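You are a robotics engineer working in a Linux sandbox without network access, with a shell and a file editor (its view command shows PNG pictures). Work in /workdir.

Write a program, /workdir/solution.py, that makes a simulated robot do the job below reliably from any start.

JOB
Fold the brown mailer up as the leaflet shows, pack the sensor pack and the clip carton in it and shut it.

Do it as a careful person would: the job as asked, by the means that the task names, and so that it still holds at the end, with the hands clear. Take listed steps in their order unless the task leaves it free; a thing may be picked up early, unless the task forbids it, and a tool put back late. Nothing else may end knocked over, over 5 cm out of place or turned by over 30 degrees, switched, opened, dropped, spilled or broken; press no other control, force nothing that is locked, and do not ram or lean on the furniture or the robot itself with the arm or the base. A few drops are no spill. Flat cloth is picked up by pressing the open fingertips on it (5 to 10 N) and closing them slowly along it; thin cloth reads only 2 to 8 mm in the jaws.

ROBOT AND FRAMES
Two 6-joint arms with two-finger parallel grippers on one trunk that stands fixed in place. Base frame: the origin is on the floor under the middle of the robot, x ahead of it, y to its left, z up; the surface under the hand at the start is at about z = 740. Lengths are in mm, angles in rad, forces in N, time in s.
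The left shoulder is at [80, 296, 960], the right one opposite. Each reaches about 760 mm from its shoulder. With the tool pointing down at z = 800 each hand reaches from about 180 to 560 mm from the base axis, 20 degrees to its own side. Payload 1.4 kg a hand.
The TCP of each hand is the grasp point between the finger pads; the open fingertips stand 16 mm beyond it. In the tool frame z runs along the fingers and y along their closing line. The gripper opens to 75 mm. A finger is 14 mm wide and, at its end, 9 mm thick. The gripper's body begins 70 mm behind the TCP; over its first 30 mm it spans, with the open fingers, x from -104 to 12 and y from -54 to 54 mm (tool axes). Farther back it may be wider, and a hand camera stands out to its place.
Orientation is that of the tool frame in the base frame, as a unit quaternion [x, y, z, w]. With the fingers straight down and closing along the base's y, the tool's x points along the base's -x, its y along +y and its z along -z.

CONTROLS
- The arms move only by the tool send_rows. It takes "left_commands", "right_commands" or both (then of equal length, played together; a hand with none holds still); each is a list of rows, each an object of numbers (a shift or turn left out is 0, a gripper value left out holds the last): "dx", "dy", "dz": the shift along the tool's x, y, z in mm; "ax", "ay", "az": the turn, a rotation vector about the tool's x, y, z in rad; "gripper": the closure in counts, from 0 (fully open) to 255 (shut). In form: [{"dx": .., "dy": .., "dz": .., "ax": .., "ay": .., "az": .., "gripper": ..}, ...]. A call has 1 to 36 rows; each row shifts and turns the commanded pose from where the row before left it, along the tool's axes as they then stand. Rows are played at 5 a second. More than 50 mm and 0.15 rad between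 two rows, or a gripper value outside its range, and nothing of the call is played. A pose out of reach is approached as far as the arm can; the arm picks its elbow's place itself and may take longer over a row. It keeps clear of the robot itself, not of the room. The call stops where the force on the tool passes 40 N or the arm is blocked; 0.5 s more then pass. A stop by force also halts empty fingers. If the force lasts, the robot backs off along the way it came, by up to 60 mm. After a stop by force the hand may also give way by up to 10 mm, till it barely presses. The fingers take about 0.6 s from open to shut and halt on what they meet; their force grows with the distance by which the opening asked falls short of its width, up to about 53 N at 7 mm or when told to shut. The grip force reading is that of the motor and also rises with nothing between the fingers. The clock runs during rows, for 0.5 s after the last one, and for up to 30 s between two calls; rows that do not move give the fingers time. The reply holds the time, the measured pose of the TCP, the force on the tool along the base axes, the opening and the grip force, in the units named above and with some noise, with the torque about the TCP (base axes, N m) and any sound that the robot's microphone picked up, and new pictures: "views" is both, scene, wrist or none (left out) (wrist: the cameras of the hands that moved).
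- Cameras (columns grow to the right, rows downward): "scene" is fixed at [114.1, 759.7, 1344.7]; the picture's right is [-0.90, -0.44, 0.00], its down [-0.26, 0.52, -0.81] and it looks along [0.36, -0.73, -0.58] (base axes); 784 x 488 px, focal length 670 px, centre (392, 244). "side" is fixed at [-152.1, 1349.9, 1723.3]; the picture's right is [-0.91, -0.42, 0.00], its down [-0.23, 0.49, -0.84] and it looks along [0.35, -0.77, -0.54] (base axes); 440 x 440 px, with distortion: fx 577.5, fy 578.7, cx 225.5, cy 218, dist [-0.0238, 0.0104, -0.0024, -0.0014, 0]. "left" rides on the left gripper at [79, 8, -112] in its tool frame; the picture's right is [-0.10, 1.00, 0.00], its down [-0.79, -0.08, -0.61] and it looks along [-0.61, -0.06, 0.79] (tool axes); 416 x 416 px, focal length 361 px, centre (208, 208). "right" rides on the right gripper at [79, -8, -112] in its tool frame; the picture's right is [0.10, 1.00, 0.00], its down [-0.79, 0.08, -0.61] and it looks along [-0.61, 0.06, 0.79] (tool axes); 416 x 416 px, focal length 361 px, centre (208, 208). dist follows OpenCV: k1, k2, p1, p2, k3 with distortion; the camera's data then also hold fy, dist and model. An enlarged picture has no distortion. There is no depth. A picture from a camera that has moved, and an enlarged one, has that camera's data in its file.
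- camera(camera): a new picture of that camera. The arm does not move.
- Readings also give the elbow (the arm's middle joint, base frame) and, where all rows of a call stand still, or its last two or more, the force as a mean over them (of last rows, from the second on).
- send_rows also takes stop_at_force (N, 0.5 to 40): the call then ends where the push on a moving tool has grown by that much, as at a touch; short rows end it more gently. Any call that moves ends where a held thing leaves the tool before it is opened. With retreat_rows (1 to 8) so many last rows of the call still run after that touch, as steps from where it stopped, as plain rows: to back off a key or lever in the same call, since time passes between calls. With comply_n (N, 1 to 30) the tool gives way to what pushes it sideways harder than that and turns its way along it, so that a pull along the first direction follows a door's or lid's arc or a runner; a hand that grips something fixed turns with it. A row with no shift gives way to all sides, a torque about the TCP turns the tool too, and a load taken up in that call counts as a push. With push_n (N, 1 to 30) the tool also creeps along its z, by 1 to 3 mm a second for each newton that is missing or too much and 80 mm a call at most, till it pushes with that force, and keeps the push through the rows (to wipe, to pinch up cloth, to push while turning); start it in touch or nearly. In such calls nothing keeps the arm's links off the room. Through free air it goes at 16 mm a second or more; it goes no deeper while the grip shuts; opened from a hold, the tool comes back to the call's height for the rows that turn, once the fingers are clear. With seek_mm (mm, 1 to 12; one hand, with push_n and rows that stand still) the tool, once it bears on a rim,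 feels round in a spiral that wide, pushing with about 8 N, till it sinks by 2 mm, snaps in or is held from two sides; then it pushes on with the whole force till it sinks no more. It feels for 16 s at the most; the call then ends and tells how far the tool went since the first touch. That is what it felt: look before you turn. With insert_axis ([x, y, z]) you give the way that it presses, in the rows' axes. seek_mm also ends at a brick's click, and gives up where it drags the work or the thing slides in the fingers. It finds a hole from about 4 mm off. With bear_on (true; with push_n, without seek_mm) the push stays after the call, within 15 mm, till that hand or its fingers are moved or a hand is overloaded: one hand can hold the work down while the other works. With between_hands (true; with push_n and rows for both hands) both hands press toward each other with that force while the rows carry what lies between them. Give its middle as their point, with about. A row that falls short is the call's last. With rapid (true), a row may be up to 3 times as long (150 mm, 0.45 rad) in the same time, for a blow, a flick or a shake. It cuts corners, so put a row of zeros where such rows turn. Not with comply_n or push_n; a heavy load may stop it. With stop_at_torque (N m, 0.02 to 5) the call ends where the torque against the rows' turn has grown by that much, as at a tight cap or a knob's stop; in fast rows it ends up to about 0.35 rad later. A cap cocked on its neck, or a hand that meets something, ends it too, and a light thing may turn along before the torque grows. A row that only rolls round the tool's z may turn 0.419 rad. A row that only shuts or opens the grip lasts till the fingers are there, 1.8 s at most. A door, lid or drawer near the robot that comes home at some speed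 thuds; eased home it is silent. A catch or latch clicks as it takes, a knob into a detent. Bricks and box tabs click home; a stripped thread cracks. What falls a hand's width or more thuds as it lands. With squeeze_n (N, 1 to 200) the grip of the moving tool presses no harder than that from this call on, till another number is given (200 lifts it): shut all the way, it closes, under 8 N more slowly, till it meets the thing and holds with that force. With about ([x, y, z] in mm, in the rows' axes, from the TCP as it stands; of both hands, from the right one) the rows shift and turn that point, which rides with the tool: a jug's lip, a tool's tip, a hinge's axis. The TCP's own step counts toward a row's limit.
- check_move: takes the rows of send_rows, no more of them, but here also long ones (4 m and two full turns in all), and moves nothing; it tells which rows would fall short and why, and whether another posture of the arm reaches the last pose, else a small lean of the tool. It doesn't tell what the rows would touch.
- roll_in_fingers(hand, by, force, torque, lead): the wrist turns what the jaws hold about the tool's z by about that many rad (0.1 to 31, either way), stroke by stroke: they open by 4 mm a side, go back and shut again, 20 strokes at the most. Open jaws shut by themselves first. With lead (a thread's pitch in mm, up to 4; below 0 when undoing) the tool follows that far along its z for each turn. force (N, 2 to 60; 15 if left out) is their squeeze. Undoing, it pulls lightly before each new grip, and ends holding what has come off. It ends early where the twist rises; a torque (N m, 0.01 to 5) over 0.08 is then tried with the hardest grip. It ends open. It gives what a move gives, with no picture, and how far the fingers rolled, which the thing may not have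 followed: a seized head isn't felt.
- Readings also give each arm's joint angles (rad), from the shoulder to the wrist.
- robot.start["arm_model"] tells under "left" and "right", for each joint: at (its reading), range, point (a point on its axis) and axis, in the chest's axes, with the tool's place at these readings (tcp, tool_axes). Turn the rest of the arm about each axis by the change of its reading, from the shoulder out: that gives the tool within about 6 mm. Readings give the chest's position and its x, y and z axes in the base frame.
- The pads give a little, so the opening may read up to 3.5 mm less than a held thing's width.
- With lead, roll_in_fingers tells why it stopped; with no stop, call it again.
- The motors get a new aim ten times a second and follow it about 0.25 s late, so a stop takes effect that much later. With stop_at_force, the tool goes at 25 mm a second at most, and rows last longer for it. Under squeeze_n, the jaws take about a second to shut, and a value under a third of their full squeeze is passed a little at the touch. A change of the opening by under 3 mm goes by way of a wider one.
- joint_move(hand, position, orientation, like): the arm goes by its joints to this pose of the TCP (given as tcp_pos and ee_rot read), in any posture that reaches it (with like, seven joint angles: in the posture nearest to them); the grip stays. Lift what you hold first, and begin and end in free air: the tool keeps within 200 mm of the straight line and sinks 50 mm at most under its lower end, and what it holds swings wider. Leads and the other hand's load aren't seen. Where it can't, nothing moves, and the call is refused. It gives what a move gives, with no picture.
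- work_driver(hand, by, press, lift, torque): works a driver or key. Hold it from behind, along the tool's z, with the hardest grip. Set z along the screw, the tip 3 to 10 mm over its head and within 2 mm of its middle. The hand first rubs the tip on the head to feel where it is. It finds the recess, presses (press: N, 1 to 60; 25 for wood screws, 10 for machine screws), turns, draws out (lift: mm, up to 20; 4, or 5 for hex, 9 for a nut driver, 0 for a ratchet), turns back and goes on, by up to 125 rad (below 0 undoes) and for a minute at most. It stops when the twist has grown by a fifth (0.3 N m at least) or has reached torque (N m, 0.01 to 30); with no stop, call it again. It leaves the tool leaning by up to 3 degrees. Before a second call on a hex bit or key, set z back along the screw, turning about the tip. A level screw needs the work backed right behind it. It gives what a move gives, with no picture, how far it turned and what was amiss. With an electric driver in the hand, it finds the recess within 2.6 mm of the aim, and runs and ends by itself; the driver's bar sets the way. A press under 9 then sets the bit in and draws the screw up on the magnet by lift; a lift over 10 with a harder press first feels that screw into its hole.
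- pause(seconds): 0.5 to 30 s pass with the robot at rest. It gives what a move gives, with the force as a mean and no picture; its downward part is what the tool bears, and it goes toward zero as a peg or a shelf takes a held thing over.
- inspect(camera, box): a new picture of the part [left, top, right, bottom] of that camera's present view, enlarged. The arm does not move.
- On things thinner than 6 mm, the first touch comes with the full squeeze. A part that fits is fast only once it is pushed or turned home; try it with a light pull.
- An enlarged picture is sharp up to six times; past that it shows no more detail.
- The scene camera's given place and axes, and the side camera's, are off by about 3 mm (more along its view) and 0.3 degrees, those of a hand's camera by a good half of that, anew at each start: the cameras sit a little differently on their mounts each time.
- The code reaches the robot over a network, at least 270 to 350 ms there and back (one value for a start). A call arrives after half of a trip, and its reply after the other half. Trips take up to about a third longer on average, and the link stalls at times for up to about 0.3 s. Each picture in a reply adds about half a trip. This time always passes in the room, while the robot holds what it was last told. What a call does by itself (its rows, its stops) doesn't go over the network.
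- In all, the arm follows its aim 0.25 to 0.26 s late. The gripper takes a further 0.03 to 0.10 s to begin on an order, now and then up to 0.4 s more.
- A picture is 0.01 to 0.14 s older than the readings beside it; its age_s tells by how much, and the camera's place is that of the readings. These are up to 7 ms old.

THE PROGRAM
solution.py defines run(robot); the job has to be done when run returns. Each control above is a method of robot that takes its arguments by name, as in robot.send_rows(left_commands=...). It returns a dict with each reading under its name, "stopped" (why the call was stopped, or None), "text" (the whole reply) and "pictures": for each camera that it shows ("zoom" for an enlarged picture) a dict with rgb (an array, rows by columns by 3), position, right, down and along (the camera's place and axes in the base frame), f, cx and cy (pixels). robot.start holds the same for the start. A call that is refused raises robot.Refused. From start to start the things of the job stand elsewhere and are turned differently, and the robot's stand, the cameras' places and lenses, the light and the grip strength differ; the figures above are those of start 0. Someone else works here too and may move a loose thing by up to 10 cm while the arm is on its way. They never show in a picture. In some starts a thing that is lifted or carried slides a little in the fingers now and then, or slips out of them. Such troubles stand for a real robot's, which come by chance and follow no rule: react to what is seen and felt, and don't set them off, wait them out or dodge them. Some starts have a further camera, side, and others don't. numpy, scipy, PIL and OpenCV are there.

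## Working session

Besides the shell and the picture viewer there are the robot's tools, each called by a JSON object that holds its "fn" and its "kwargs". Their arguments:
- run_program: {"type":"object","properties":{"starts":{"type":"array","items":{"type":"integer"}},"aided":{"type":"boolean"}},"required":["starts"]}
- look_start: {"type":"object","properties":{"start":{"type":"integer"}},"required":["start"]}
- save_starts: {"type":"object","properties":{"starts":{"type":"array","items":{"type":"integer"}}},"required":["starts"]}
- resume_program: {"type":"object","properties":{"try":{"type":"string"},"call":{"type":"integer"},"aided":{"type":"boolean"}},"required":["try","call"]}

Start 0 reads:
time_s: 0.0
left_tcp_pos: [315.5, 238.6, 1028.5]
left_ee_rot: [0.001, 1.0, 0.001, 0.002]
left_ft_force: [0.1, 0.0, -0.1]
left_moment: [-0.05, 0.0, 0.02]
left_finger_gap: 75.2
left_grip_force: 0.0
left_joint angles: [0.202, 0.141, 0.0, 1.48, 1.517, 1.573, 0.202]
left_elbow: [115.5, 287.6, 1222.1]
right_tcp_pos: [269.9, -3.1, 950.4]
right_ee_rot: [-0.002, 1.0, -0.009, -0.007]
right_ft_force: [0.9, 1.0, 0.5]
right_moment: [0.04, 0.01, -0.01]
right_finger_gap: 75.0
right_grip_force: 0.1
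right_joint angles: [0.864, 0.489, 0.0, 1.333, 1.342, 1.571, 0.86]
right_elbow: [150.9, -193.4, 1192.8]
chest position: [0.1, -0.1, 959.9]
chest axes: [[1.0, -0.0004, 0.0], [0.0004, 1.0, 0.0], [0.0, 0.0, 1.0]]
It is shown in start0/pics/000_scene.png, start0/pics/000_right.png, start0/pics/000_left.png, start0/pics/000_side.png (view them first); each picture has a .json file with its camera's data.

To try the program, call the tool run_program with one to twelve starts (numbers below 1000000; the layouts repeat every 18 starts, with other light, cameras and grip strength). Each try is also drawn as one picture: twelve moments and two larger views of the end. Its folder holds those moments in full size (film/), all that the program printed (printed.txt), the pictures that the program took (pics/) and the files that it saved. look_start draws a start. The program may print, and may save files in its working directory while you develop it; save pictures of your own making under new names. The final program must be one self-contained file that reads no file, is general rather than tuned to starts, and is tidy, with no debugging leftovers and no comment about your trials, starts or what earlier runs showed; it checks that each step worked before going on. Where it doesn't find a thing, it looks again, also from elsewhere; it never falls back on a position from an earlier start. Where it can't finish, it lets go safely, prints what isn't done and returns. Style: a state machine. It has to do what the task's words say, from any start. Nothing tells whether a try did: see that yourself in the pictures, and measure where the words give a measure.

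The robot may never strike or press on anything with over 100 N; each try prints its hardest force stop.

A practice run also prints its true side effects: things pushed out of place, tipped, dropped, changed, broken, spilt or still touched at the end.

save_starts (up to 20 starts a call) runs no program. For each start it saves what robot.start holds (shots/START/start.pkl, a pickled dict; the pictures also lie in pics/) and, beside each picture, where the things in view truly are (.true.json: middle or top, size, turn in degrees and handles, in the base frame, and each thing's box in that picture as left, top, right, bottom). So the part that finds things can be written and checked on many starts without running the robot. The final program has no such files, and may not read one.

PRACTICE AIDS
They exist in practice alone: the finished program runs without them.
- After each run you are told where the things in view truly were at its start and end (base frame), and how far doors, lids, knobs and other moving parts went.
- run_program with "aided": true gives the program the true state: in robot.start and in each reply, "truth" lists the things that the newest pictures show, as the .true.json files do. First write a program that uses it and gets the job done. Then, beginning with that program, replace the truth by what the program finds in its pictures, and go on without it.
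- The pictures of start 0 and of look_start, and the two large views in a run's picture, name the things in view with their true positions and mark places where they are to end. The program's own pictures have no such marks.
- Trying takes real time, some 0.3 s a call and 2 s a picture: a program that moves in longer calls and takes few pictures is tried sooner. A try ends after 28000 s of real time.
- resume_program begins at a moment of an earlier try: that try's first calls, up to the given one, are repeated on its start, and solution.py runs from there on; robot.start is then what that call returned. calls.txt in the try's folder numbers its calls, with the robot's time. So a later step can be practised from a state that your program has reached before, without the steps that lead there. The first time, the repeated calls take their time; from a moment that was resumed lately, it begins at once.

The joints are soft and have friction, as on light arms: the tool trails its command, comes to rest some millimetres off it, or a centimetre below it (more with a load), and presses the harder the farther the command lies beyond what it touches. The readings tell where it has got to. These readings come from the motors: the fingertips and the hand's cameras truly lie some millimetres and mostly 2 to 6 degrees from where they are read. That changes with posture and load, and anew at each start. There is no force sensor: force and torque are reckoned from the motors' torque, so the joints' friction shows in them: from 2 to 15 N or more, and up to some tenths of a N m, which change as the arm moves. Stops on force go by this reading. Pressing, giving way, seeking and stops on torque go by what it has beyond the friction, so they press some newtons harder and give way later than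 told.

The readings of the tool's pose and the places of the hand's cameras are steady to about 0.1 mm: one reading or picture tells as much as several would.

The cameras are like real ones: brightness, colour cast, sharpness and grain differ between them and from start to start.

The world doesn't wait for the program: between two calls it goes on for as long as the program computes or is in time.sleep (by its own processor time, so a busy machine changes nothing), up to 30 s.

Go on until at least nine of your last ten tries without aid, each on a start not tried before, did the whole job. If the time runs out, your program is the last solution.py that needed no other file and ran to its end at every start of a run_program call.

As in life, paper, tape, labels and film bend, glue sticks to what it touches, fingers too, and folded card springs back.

```bash
cd /workdir; ls -laR . | head -50; for f in start0/pics/*.json; do echo $f; cat $f; echo; done; nproc; free -g; python3 -V
```

```text
.:
total 16
drwxr-xr-x  4 agent agent 4096 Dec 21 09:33 .
drwxr-xr-x 22 root  root  4096 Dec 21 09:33 ..
drwxr-xr-x  2 agent agent 4096 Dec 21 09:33 pics
drwxr-xr-x  3 agent agent 4096 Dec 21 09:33 start0

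./pics:
total 8
drwxr-xr-x 2 agent agent 4096 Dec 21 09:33 .
drwxr-xr-x 4 agent agent 4096 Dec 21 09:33 ..

./start0:
total 12
drwxr-xr-x 3 agent agent 4096 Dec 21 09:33 .
drwxr-xr-x 4 agent agent 4096 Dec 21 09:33 ..
drwxr-xr-x 2 agent agent 4096 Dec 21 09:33 pics

./start0/pics:
total 1220
drwxr-xr-x 2 agent agent   4096 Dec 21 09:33 .
drwxr-xr-x 3 agent agent   4096 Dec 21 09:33 ..
-rw-r--r-- 1 agent agent    194 Jan  1  1970 000_left.json
-rw-r--r-- 1 agent agent 223536 Jan  1  1970 000_left.png
-rw-r--r-- 1 agent agent    193 Jan  1  1970 000_right.json
-rw-r--r-- 1 agent agent 224117 Jan  1  1970 000_right.png
-rw-r--r-- 1 agent agent    195 Jan  1  1970 000_scene.json
-rw-r--r-- 1 agent agent 497736 Jan  1  1970 000_scene.png
-rw-r--r-- 1 agent agent    278 Jan  1  1970 000_side.json
-rw-r--r-- 1 agent agent 273680 Jan  1  1970 000_side.png
start0/pics/000_left.json
{"position": [235.5, 246.3, 1140.9], "right": [0.0994, 0.995, 0.001], "down": [0.7841, -0.0789, 0.6155], "along": [0.6125, -0.0603, -0.7881], "f": 361.3, "cx": 208.0, "cy": 208.0, "age_s": 0.02}
start0/pics/000_right.json
{"position": [192.1, -9.4, 1064.0], "right": [-0.1004, 0.9948, -0.0169], "down": [0.7951, 0.0904, 0.5997], "along": [0.5981, 0.0468, -0.8], "f": 361.3, "cx": 208.0, "cy": 208.0, "age_s": 0.021}
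start0/pics/000_scene.json
{"position": [114.1, 759.7, 1344.7], "right": [-0.8975, -0.441, 0.0], "down": [-0.2568, 0.5226, -0.813], "along": [0.3585, -0.7297, -0.5823], "f": 670.4, "cx": 392.0, "cy": 244.0, "age_s": 0.046}
start0/pics/000_side.json
{"position": [-152.1, 1349.9, 1723.3], "right": [-0.9072, -0.4206, 0.0], "down": [-0.226, 0.4874, -0.8434], "along": [0.3547, -0.7652, -0.5373], "f": 577.5, "cx": 225.5, "cy": 218.0, "fy": 578.7, "dist": [-0.0238, 0.0104, -0.0024, -0.0014, 0], "model": "radial", "age_s": 0.043}
2
               total        used        free      shared  buff/cache   available
Mem:               3           0           3           0           0           3
Swap:              0           0           0
Python 3.13.15
```

View /workdir/start0/pics/000_scene.png

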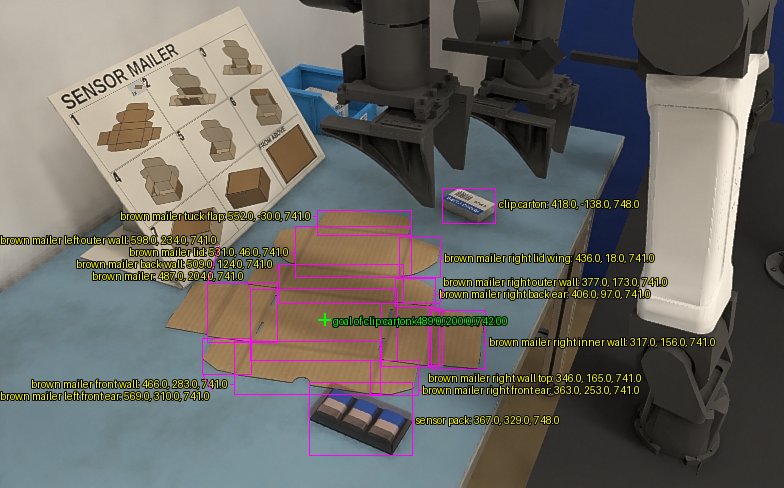

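View /workdir/start0/pics/000_right.png

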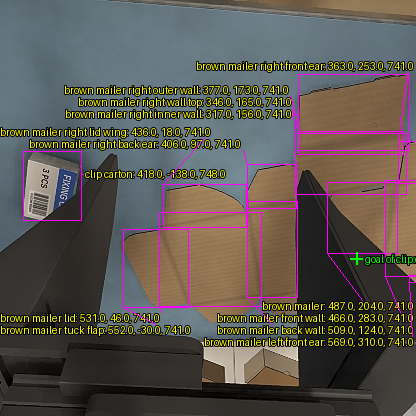

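View /workdir/start0/pics/000_left.png

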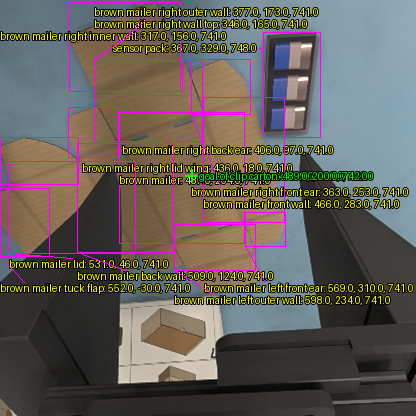

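View /workdir/start0/pics/000_side.png

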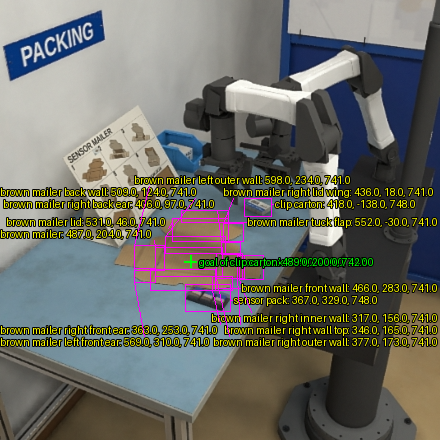

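{"fn": "save_starts", "kwargs": {"starts": [0,1,2,3,4,5,6,7,8,9,10,11,12,13,14,15,16,17]}}

```text
shots/0: start.pkl, pics/000_scene.true.json, pics/000_right.true.json, pics/000_left.true.json, pics/000_side.true.json
shots/1: start.pkl, pics/000_scene.true.json, pics/000_right.true.json, pics/000_left.true.json, pics/000_side.true.json
shots/2: start.pkl, pics/000_scene.true.json, pics/000_right.true.json, pics/000_left.true.json, pics/000_side.true.json
shots/3: start.pkl, pics/000_scene.true.json, pics/000_right.true.json, pics/000_left.true.json, pics/000_side.true.json
shots/4: start.pkl, pics/000_scene.true.json, pics/000_right.true.json, pics/000_left.true.json, pics/000_side.true.json
shots/5: start.pkl, pics/000_scene.true.json, pics/000_right.true.json, pics/000_left.true.json, pics/000_side.true.json
shots/6: start.pkl, pics/000_scene.true.json, pics/000_right.true.json, pics/000_left.true.json, pics/000_side.true.json
shots/7: start.pkl, pics/000_scene.true.json, pics/000_right.true.json, pics/000_left.true.json, pics/000_side.true.json
shots/8: start.pkl, pics/000_scene.true.json, pics/000_right.true.json, pics/000_left.true.json, pics/000_side.true.json
shots/9: start.pkl, pics/000_scene.true.json, pics/000_right.true.json, pics/000_left.true.json, pics/000_side.true.json
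shots/10: start.pkl, pics/000_scene.true.json, pics/000_right.true.json, pics/000_left.true.json, pics/000_side.true.json
shots/11: start.pkl, pics/000_scene.true.json, pics/000_right.true.json, pics/000_left.true.json, pics/000_side.true.json
shots/12: start.pkl, pics/000_scene.true.json, pics/000_right.true.json, pics/000_left.true.json, pics/000_side.true.json
shots/13: start.pkl, pics/000_scene.true.json, pics/000_right.true.json, pics/000_left.true.json, pics/000_side.true.json
shots/14: start.pkl, pics/000_scene.true.json, pics/000_right.true.json, pics/000_left.true.json, pics/000_side.true.json
shots/15: start.pkl, pics/000_scene.true.json, pics/000_right.true.json, pics/000_left.true.json, pics/000_side.true.json
shots/16: start.pkl, pics/000_scene.true.json, pics/000_right.true.json, pics/000_left.true.json, pics/000_side.true.json
shots/17: start.pkl, pics/000_scene.true.json, pics/000_right.true.json, pics/000_left.true.json, pics/000_side.true.json
```

```bash
cd /workdir; ls -R shots | head -40; ls pics | head; cat shots/0/pics/*scene.true.json 2>/dev/null || find . -name "*.true.json" | head
```

```text
shots:
0
1
10
11
12
13
14
15
16
17
2
3
4
5
6
7
8
9

shots/0:
pics
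start.pkl

shots/0/pics:
000_left.json
000_left.png
000_left.true.json
000_right.json
000_right.png
000_right.true.json
000_scene.json
000_scene.png
000_scene.true.json
000_side.json
000_side.png
000_side.true.json

shots/1:
pics
{"time_s": 0.0, "things": [{"name": "brown mailer", "centre": [487.0, 204.0, 741.0], "size": [171.0, 107.0, 2.0], "yaw": -165.0, "tilt": 0, "foot_top_z": [740.0, 742.0], "box": [250, 289, 397, 360]}, {"name": "sensor pack", "centre": [367.0, 329.0, 748.0], "size": [105.0, 50.0, 17.0], "yaw": 179.0, "tilt": 0, "foot_top_z": [740.0, 757.0], "box": [309, 382, 412, 455]}, {"name": "brown mailer inside", "top": [489.0, 200.0, 742.0], "size": [132.0, 81.0], "yaw": -165.0}, {"name": "clip carton", "centre": [418.0, -138.0, 748.0], "size": [75.0, 46.0, 17.0], "yaw": -17.0, "tilt": 0, "foot_top_z": [740.0, 757.0], "box": [442, 188, 495, 223]}, {"name": "brown mailer right inner wall", "centre": [317.0, 156.0, 741.0], "handles": [[297.0, 151.0, 741.0]], "moves": "turns", "axis": [-0.27, 0.96, 0.0], "pivot": [344.0, 164.0, 741.0], "now": 0.0, "shut_open": [90.0, 0.0], "box": [431, 310, 485, 369]}, {"name": "brown mailer right back ear", "centre": [406.0, 97.0, 741.0], "handles": [[388.0, 96.0, 741.0]], "moves": "turns", "axis": [-0.27, 0.96, 0.0], "pivot": [429.0, 101.0, 741.0], "now": 0.0, "shut_open": [90.0, 0.0], "box": [395, 278, 435, 306]}, {"name": "brown mailer right lid wing", "centre": [436.0, 18.0, 741.0], "handles": [[419.0, 2.0, 741.0]], "moves": "turns", "axis": [-0.27, 0.96, 0.0], "pivot": [456.0, 26.0, 741.0], "now": 0.0, "shut_open": [90.0, 0.0], "box": [399, 237, 440, 277]}, {"name": "brown mailer right wall top", "centre": [346.0, 165.0, 741.0], "moves": "turns", "axis": [-0.27, 0.96, 0.0], "pivot": [349.0, 165.0, 741.0], "now": 0.0, "shut_open":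 [90.0, 0.0], "box": [428, 309, 442, 365]}, {"name": "brown mailer right outer wall", "centre": [377.0, 173.0, 741.0], "moves": "turns", "axis": [-0.27, 0.96, 0.0], "pivot": [405.0, 181.0, 741.0], "now": -0.0, "shut_open": [90.0, 0.0], "box": [381, 303, 439, 366]}, {"name": "brown mailer right front ear", "centre": [363.0, 253.0, 741.0], "handles": [[347.0, 245.0, 741.0]], "moves": "turns", "axis": [-0.27, 0.96, 0.0], "pivot": [385.0, 261.0, 741.0], "now": -0.0, "shut_open": [90.0, 0.0], "box": [370, 360, 418, 395]}, {"name": "brown mailer front wall", "centre": [466.0, 283.0, 741.0], "moves": "turns", "axis": [0.96, 0.27, 0.0], "pivot": [473.0, 255.0, 741.0], "now": 0.0, "shut_open": [90.0, 0.0], "box": [234, 341, 380, 394]}, {"name": "brown mailer lid", "centre": [531.0, 46.0, 741.0], "moves": "turns", "axis": [-0.96, -0.27, 0.0], "pivot": [517.0, 96.0, 741.0], "now": -0.0, "shut_open": [90.0, 0.0], "box": [295, 226, 411, 277]}, {"name": "brown mailer back wall", "centre": [509.0, 124.0, 741.0], "moves": "turns", "axis": [-0.96, -0.27, 0.0], "pivot": [502.0, 152.0, 741.0], "now": -0.0, "shut_open": [90.0, 0.0], "box": [279, 264, 403, 303]}, {"name": "brown mailer tuck flap", "centre": [552.0, -30.0, 741.0], "handles": [[557.0, -47.0, 741.0]], "moves": "turns", "axis": [-0.96, -0.27, 0.0], "pivot": [545.0, -5.0, 741.0], "now": -0.0, "shut_open": [90.0, 0.0], "box": [317, 210, 411, 235]}, {"name": "brown mailer left front ear", "centre": [569.0, 310.0, 741.0], "handles": [[587.0, 311.0, 741.0]], "moves": "turns", "axis": [0.27, -0.96, 0.0], "pivot": [546.0, 306.0, 741.0], "now": -0.0, "shut_open": [90.0, 0.0], "box": [202, 338, 251, 374]}, {"name": "brown mailer left outer wall", "centre": [598.0, 234.0, 741.0], "moves": "turns", "axis": [0.27, -0.96, 0.0], "pivot": [570.0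, 227.0, 741.0], "now": -0.0, "shut_open": [90.0, 0.0], "box": [207, 283, 277, 342]}]}
```

```bash
cd /workdir; cat > summ.py <<'E'
import json,glob,pickle,numpy as np
for s in range(18):
    th={}
    for f in glob.glob(f'shots/{s}/pics/*.true.json'):
        for t in json.load(open(f))['things']: th[t['name']]=t
    st=pickle.load(open(f'shots/{s}/start.pkl','rb'))
    print(s, list(st['pictures']), 'L',st['left_tcp_pos'],'R',st['right_tcp_pos'], 'scene',st['pictures']['scene']['position'],st['pictures']['scene']['f'], st['chest position'])
    for n in th:
        if not n.startswith('brown mailer ') or 'inside' in n: print('    ',n,{k:v for k,v in th[n].items() if k in('centre','top','size','yaw')})
print(th.keys())
for k,v in st.items():
    if k!='pictures': print(k,v)
E
python3 summ.py
```

```text
0 ['scene', 'right', 'left', 'side'] L [315.5, 238.6, 1028.5] R [269.9, -3.1, 950.4] scene [ 114.1  759.7 1344.7] 670.4 [0.1, -0.1, 959.9]
     brown mailer {'centre': [487.0, 204.0, 741.0], 'size': [171.0, 107.0, 2.0], 'yaw': -165.0}
     sensor pack {'centre': [367.0, 329.0, 748.0], 'size': [105.0, 50.0, 17.0], 'yaw': 179.0}
     brown mailer inside {'top': [489.0, 200.0, 742.0], 'size': [132.0, 81.0], 'yaw': -165.0}
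     clip carton {'centre': [418.0, -138.0, 748.0], 'size': [75.0, 46.0, 17.0], 'yaw': -17.0}
1 ['scene', 'right', 'left', 'side'] L [252.3, 104.4, 1019.9] R [305.2, -132.1, 988.6] scene [  66.3  702.9 1414.1] 670.4 [0.0, -0.0, 960.0]
     brown mailer {'centre': [537.0, -11.0, 741.0], 'size': [171.0, 107.0, 2.0], 'yaw': 106.0}
     sensor pack {'centre': [510.0, 335.0, 748.0], 'size': [105.0, 50.0, 17.0], 'yaw': 54.0}
     brown mailer inside {'top': [533.0, -12.0, 742.0], 'size': [132.0, 81.0], 'yaw': 106.0}
     clip carton {'centre': [343.0, -330.0, 748.0], 'size': [75.0, 46.0, 17.0], 'yaw': 5.0}
2 ['scene', 'right', 'left', 'side'] L [338.8, 316.6, 990.2] R [300.8, -396.7, 978.5] scene [-277.7 -511.1 1838.1] 670.4 [-0.1, 0.3, 959.9]
     brown mailer {'centre': [440.0, 150.0, 741.0], 'size': [171.0, 107.0, 2.0], 'yaw': -114.0}
     sensor pack {'centre': [463.0, 444.0, 748.0], 'size': [105.0, 50.0, 17.0], 'yaw': 76.0}
     brown mailer inside {'top': [444.0, 148.0, 742.0], 'size': [132.0, 81.0], 'yaw': -114.0}
     clip carton {'centre': [571.0, -158.0, 748.0], 'size': [75.0, 46.0, 17.0], 'yaw': -128.0}
3 ['scene', 'right', 'left', 'side'] L [313.6, 107.6, 953.0] R [334.3, -210.2, 972.3] scene [ 170.1  545.3 1546.3] 582.2 [-0.2, 0.1, 960.0]
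     brown mailer {'centre': [380.0, -37.0, 741.0], 'size': [171.0, 107.0, 2.0], 'yaw': -27.0}
     sensor pack {'centre': [286.0, 257.0, 748.0], 'size': [105.0, 50.0, 17.0], 'yaw': -133.0}
     brown mailer inside {'top': [381.0, -33.0, 742.0], 'size': [132.0, 81.0], 'yaw': -27.0}
     clip carton {'centre': [476.0, -292.0, 748.0], 'size': [75.0, 46.0, 17.0], 'yaw': -150.0}
4 ['scene', 'right', 'left', 'side'] L [308.2, 127.9, 997.3] R [260.5, -78.2, 992.0] scene [ 264.4  707.6 1513.9] 630.2 [0.0, -0.0, 959.9]
     brown mailer {'centre': [412.0, 8.0, 741.0], 'size': [171.0, 107.0, 2.0], 'yaw': -53.0}
     sensor pack {'centre': [380.0, 341.0, 748.0], 'size': [105.0, 50.0, 17.0], 'yaw': -115.0}
     brown mailer inside {'top': [415.0, 10.0, 742.0], 'size': [132.0, 81.0], 'yaw': -53.0}
     clip carton {'centre': [348.0, -199.0, 748.0], 'size': [75.0, 46.0, 17.0], 'yaw': 160.0}
5 ['scene', 'right', 'left', 'side'] L [317.8, 100.2, 951.9] R [349.4, -185.3, 950.9] scene [ 138.6 -761.8 1411.9] 595.5 [-0.0, 0.0, 959.9]
     brown mailer {'centre': [372.0, -50.0, 741.0], 'size': [171.0, 107.0, 2.0], 'yaw': -70.0}
     sensor pack {'centre': [329.0, 347.0, 748.0], 'size': [105.0, 50.0, 17.0], 'yaw': -22.0}
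     brown mailer inside {'top': [375.0, -49.0, 742.0], 'size': [132.0, 81.0], 'yaw': -70.0}
     clip carton {'centre': [328.0, -361.0, 748.0], 'size': [75.0, 46.0, 17.0], 'yaw': -117.0}
6 ['scene', 'right', 'left', 'side'] L [206.8, 514.1, 1014.1] R [298.7, -400.1, 948.3] scene [   8.4 -410.3 1625.1] 670.4 [0.1, -0.1, 960.0]
     brown mailer {'centre': [476.0, 142.0, 741.0], 'size': [171.0, 107.0, 2.0], 'yaw': -163.0}
     sensor pack {'centre': [477.0, 492.0, 748.0], 'size': [105.0, 50.0, 17.0], 'yaw': 60.0}
     brown mailer inside {'top': [477.0, 139.0, 742.0], 'size': [132.0, 81.0], 'yaw': -163.0}
     clip carton {'centre': [556.0, -193.0, 748.0], 'size': [75.0, 46.0, 17.0], 'yaw': -28.0}
7 ['scene', 'right', 'left', 'side'] L [296.7, 261.6, 1000.1] R [272.4, -10.6, 951.0] scene [ 743.2 -559.4 1369.1] 557.8 [-0.1, -0.0, 960.2]
     brown mailer {'centre': [340.0, 151.0, 741.0], 'size': [171.0, 107.0, 2.0], 'yaw': -169.0}
     sensor pack {'centre': [365.0, 351.0, 748.0], 'size': [105.0, 50.0, 17.0], 'yaw': -118.0}
     brown mailer inside {'top': [341.0, 147.0, 742.0], 'size': [132.0, 81.0], 'yaw': -169.0}
     clip carton {'centre': [319.0, -220.0, 748.0], 'size': [75.0, 46.0, 17.0], 'yaw': -115.0}
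8 ['scene', 'right', 'left', 'side'] L [353.3, 173.4, 951.3] R [310.3, -122.6, 951.4] scene [ 763.  -857.2 1683.5] 670.4 [0.1, 0.0, 960.0]
     brown mailer {'centre': [467.0, 21.0, 741.0], 'size': [171.0, 107.0, 2.0], 'yaw': 70.0}
     sensor pack {'centre': [490.0, 407.0, 748.0], 'size': [105.0, 50.0, 17.0], 'yaw': -137.0}
     brown mailer inside {'top': [463.0, 22.0, 742.0], 'size': [132.0, 81.0], 'yaw': 70.0}
     clip carton {'centre': [410.0, -259.0, 748.0], 'size': [75.0, 46.0, 17.0], 'yaw': -167.0}
9 ['scene', 'right', 'left', 'side'] L [368.6, 459.5, 952.0] R [312.4, -240.6, 1022.5] scene [  92.  -749.8 1492.1] 670.4 [-0.1, -0.0, 959.8]
     brown mailer {'centre': [396.0, -50.0, 741.0], 'size': [171.0, 107.0, 2.0], 'yaw': -159.0}
     sensor pack {'centre': [300.0, 172.0, 748.0], 'size': [105.0, 50.0, 17.0], 'yaw': -24.0}
     brown mailer inside {'top': [397.0, -54.0, 742.0], 'size': [132.0, 81.0], 'yaw': -159.0}
     clip carton {'centre': [319.0, -425.0, 748.0], 'size': [75.0, 46.0, 17.0], 'yaw': -141.0}
10 ['scene', 'right', 'left', 'side'] L [272.7, -15.6, 952.8] R [274.3, -283.2, 951.8] scene [-234.3 1232.7 1730.8] 670.4 [0.2, 0.0, 959.9]
     brown mailer {'centre': [301.0, -117.0, 741.0], 'size': [171.0, 107.0, 2.0], 'yaw': -141.0}
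     sensor pack {'centre': [283.0, 207.0, 748.0], 'size': [105.0, 50.0, 17.0], 'yaw': 130.0}
     brown mailer inside {'top': [303.0, -120.0, 742.0], 'size': [132.0, 81.0], 'yaw': -141.0}
     clip carton {'centre': [253.0, -397.0, 748.0], 'size': [75.0, 46.0, 17.0], 'yaw': -94.0}
11 ['scene', 'right', 'left', 'side'] L [359.6, 339.9, 951.1] R [301.7, -388.4, 979.6] scene [ 840.6 -521.4 1541.6] 554.2 [-0.0, 0.2, 960.0]
     brown mailer {'centre': [470.0, 210.0, 741.0], 'size': [171.0, 107.0, 2.0], 'yaw': 110.0}
     sensor pack {'centre': [510.0, 458.0, 748.0], 'size': [105.0, 50.0, 17.0], 'yaw': 139.0}
     brown mailer inside {'top': [466.0, 208.0, 742.0], 'size': [132.0, 81.0], 'yaw': 110.0}
     clip carton {'centre': [485.0, -260.0, 748.0], 'size': [75.0, 46.0, 17.0], 'yaw': -100.0}
12 ['scene', 'right', 'left', 'side'] L [346.3, 270.1, 986.4] R [293.2, -415.5, 1007.2] scene [-166.6 -875.9 2257.2] 670.4 [0.1, -0.1, 960.1]
     brown mailer {'centre': [343.0, 117.0, 741.0], 'size': [171.0, 107.0, 2.0], 'yaw': -140.0}
     sensor pack {'centre': [293.0, 345.0, 748.0], 'size': [105.0, 50.0, 17.0], 'yaw': 77.0}
     brown mailer inside {'top': [346.0, 114.0, 742.0], 'size': [132.0, 81.0], 'yaw': -140.0}
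     clip carton {'centre': [546.0, -271.0, 748.0], 'size': [75.0, 46.0, 17.0], 'yaw': -59.0}
13 ['scene', 'right', 'left', 'side'] L [307.3, 131.3, 952.1] R [256.2, -474.2, 1001.1] scene [  75.1 1014.9 2193.7] 670.4 [-0.1, -0.1, 960.0]
     brown mailer {'centre': [481.0, -60.0, 741.0], 'size': [171.0, 107.0, 2.0], 'yaw': 11.0}
     sensor pack {'centre': [446.0, 373.0, 748.0], 'size': [105.0, 50.0, 17.0], 'yaw': -16.0}
     brown mailer inside {'top': [481.0, -56.0, 742.0], 'size': [132.0, 81.0], 'yaw': 11.0}
     clip carton {'centre': [400.0, -306.0, 748.0], 'size': [75.0, 46.0, 17.0], 'yaw': -127.0}
14 ['scene', 'right', 'left', 'side'] L [379.9, 195.1, 951.2] R [351.2, -488.9, 949.0] scene [  74.2 -745.5 1919.3] 670.4 [0.0, 0.1, 959.9]
     brown mailer {'centre': [503.0, 77.0, 741.0], 'size': [171.0, 107.0, 2.0], 'yaw': -158.0}
     sensor pack {'centre': [426.0, 360.0, 748.0], 'size': [105.0, 50.0, 17.0], 'yaw': -101.0}
     brown mailer inside {'top': [504.0, 73.0, 742.0], 'size': [132.0, 81.0], 'yaw': -158.0}
     clip carton {'centre': [430.0, -294.0, 748.0], 'size': [75.0, 46.0, 17.0], 'yaw': 168.0}
15 ['scene', 'right', 'left', 'side'] L [247.8, 597.0, 952.4] R [383.4, -433.1, 946.5] scene [-173.6  730.  1400.3] 670.3 [0.1, 0.1, 960.0]
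     brown mailer {'centre': [326.0, 162.0, 741.0], 'size': [171.0, 107.0, 2.0], 'yaw': -106.0}
     sensor pack {'centre': [505.0, 366.0, 748.0], 'size': [105.0, 50.0, 17.0], 'yaw': -17.0}
     brown mailer inside {'top': [330.0, 161.0, 742.0], 'size': [132.0, 81.0], 'yaw': -106.0}
     clip carton {'centre': [350.0, -263.0, 748.0], 'size': [75.0, 46.0, 17.0], 'yaw': -56.0}
16 ['scene', 'right', 'left', 'side'] L [326.1, 224.2, 1009.9] R [276.6, -440.1, 1002.7] scene [ 541.9 -642.4 1589.4] 670.4 [0.0, 0.0, 960.1]
     brown mailer {'centre': [325.0, 67.0, 741.0], 'size': [171.0, 107.0, 2.0], 'yaw': -59.0}
     sensor pack {'centre': [532.0, 208.0, 750.0], 'size': [105.0, 50.0, 17.0], 'yaw': -51.0}
     brown mailer inside {'top': [328.0, 69.0, 742.0], 'size': [132.0, 81.0], 'yaw': -59.0}
     clip carton {'centre': [479.0, -207.0, 748.0], 'size': [75.0, 46.0, 17.0], 'yaw': -144.0}
17 ['scene', 'right', 'left', 'side'] L [288.3, 170.9, 988.7] R [267.8, -54.9, 1000.7] scene [  90.1 -626.7 1312.9] 670.4 [0.1, -0.0, 960.1]
     brown mailer {'centre': [387.0, 68.0, 741.0], 'size': [171.0, 107.0, 2.0], 'yaw': -149.0}
     sensor pack {'centre': [382.0, 270.0, 748.0], 'size': [105.0, 50.0, 17.0], 'yaw': -12.0}
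     brown mailer inside {'top': [389.0, 65.0, 742.0], 'size': [132.0, 81.0], 'yaw': -149.0}
     clip carton {'centre': [284.0, -147.0, 748.0], 'size': [75.0, 46.0, 17.0], 'yaw': -23.0}
dict_keys(['brown mailer', 'sensor pack', 'brown mailer inside', 'clip carton', 'brown mailer front wall', 'brown mailer right inner wall', 'brown mailer right wall top', 'brown mailer right front ear', 'brown mailer right back ear', 'brown mailer right outer wall', 'brown mailer left front ear', 'brown mailer right lid wing', 'brown mailer back wall', 'brown mailer left outer wall', 'brown mailer lid', 'brown mailer left wall top'])
stopped None
text time_s: 0.0
left_tcp_pos: [288.3, 170.9, 988.7]
left_ee_rot: [0.001, 1.0, -0.001, 0.004]
left_ft_force: [0.2, 0.5, 0.0]
left_moment: [0.03, 0.0, 0.01]
left_finger_gap: 74.9
left_grip_force: 0.0
left_joint angles: [0.445, 0.103, 0.0, 1.681, 1.349, 1.574, 0.443]
left_elbow: [103.6, 282.5, 1221.9]
right_tcp_pos: [267.8, -54.9, 1000.7]
right_ee_rot: [0.0, 1.0, -0.001, 0.0]
right_ft_force: [0.6, -0.6, 0.1]
right_moment: [-0.01, -0.04, 0.0]
right_finger_gap: 75.4
right_grip_force: 0.1
right_joint angles: [0.773, 0.312, 0.0, 1.381, 1.45, 1.573, 0.773]
right_elbow: [133.9, -227.5, 1210.4]
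chest position: [0.1, -0.0, 960.1]
chest axes: [[1.0, -0.0004, 0.0], [0.0004, 1.0, 0.0], [0.0, 0.0, 1.0]]
time_s 0.0
left_tcp_pos [288.3, 170.9, 988.7]
left_ee_rot [0.001, 1.0, -0.001, 0.004]
left_ft_force [0.2, 0.5, 0.0]
left_moment [0.03, 0.0, 0.01]
left_finger_gap 74.9
left_grip_force 0.0
left_joint angles [0.445, 0.103, 0.0, 1.681, 1.349, 1.574, 0.443]
left_elbow [103.6, 282.5, 1221.9]
right_tcp_pos [267.8, -54.9, 1000.7]
right_ee_rot [0.0, 1.0, -0.001, 0.0]
right_ft_force [0.6, -0.6, 0.1]
right_moment [-0.01, -0.04, 0.0]
right_finger_gap 75.4
right_grip_force 0.1
right_joint angles [0.773, 0.312, 0.0, 1.381, 1.45, 1.573, 0.773]
right_elbow [133.9, -227.5, 1210.4]
chest position [0.1, -0.0, 960.1]
chest axes [[1.0, -0.0004, 0.0], [0.0004, 1.0, 0.0], [0.0, 0.0, 1.0]]
arm_model {'left': {'at': [0.44471, 0.1035, 0.0, 1.6811, 1.34914, 1.57359, 0.44244], 'range': [[-2.58309, 3.01942], [-1.53589, 2.05949], [0.0, 0.0], [0.03491, 3.05433], [-1.53589, 1.53589], [0.03491, 3.10669], [-2.05949, 2.05949]], 'point': [[60.0, 300.0, -40.9], [78.0, 291.4, 0.0], [78.0, 291.4, 0.0], [102.7, 279.6, 262.6], [330.3, 171.2, 269.2], [366.5, 153.9, 195.5], [331.1, 170.9, 159.9]], 'axis': [[0.0, 0.0, -1.0], [0.4302, 0.9027, 0.0], [0.0, 0.0, 0.0], [0.4302, 0.9027, 0.0], [0.4302, 0.9027, 0.0], [0.9027, -0.4302, 0.0078], [-0.0082, 0.0009, 1.0]], 'slides': [False, False, False, False, False, False, False], 'tcp': [288.2, 170.9, 28.6], 'tool_axes': [[-1.0, 0.0021, -0.0082], [0.0022, 1.0, -0.0009], [0.0082, -0.0009, -1.0]]}, 'right': {'at': [0.77336, 0.31241, 0.0, 1.38038, 1.4495, 1.57272, 0.77248], 'range': [[-2.58309, 3.01942], [-1.53589, 2.05949], [0.0, 0.0], [0.03491, 3.05433], [-1.53589, 1.53589], [0.03491, 3.10669], [-2.05949, 2.05949]], 'point': [[60.0, -300.0, -40.9], [74.3, -286.0, 0.0], [74.3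, -286.0, 0.0], [132.4, -229.3, 251.2], [311.6, -54.4, 281.0], [339.9, -26.8, 206.9], [311.6, -54.5, 171.7]], 'axis': [[0.0, 0.0, 1.0], [-0.6985, 0.7156, 0.0], [0.0, 0.0, 0.0], [-0.6985, 0.7156, 0.0], [-0.6985, 0.7156, 0.0], [-0.7156, -0.6985, 0.0007], [0.0008, -0.0018, -1.0]], 'slides': [False, False, False, False, False, False, False], 'tcp': [267.7, -54.8, 40.6], 'tool_axes': [[-1.0, -0.0007, -0.0008], [-0.0007, 1.0, -0.0018], [0.0008, -0.0018, -1.0]]}}
```

```bash
cd /workdir; mkdir -p v; python3 -c "
from PIL import Image
ims=[Image.open(f'shots/{s}/pics/000_scene.png') for s in range(18)]
for k in range(3):
    W=Image.new('RGB',(784*2,488*3))
    for i in range(6): W.paste(ims[k*6+i],((i%2)*784,(i//2)*488))
    W.save(f'v/scenes{k}.png')
"
```

```text
(no output)
```

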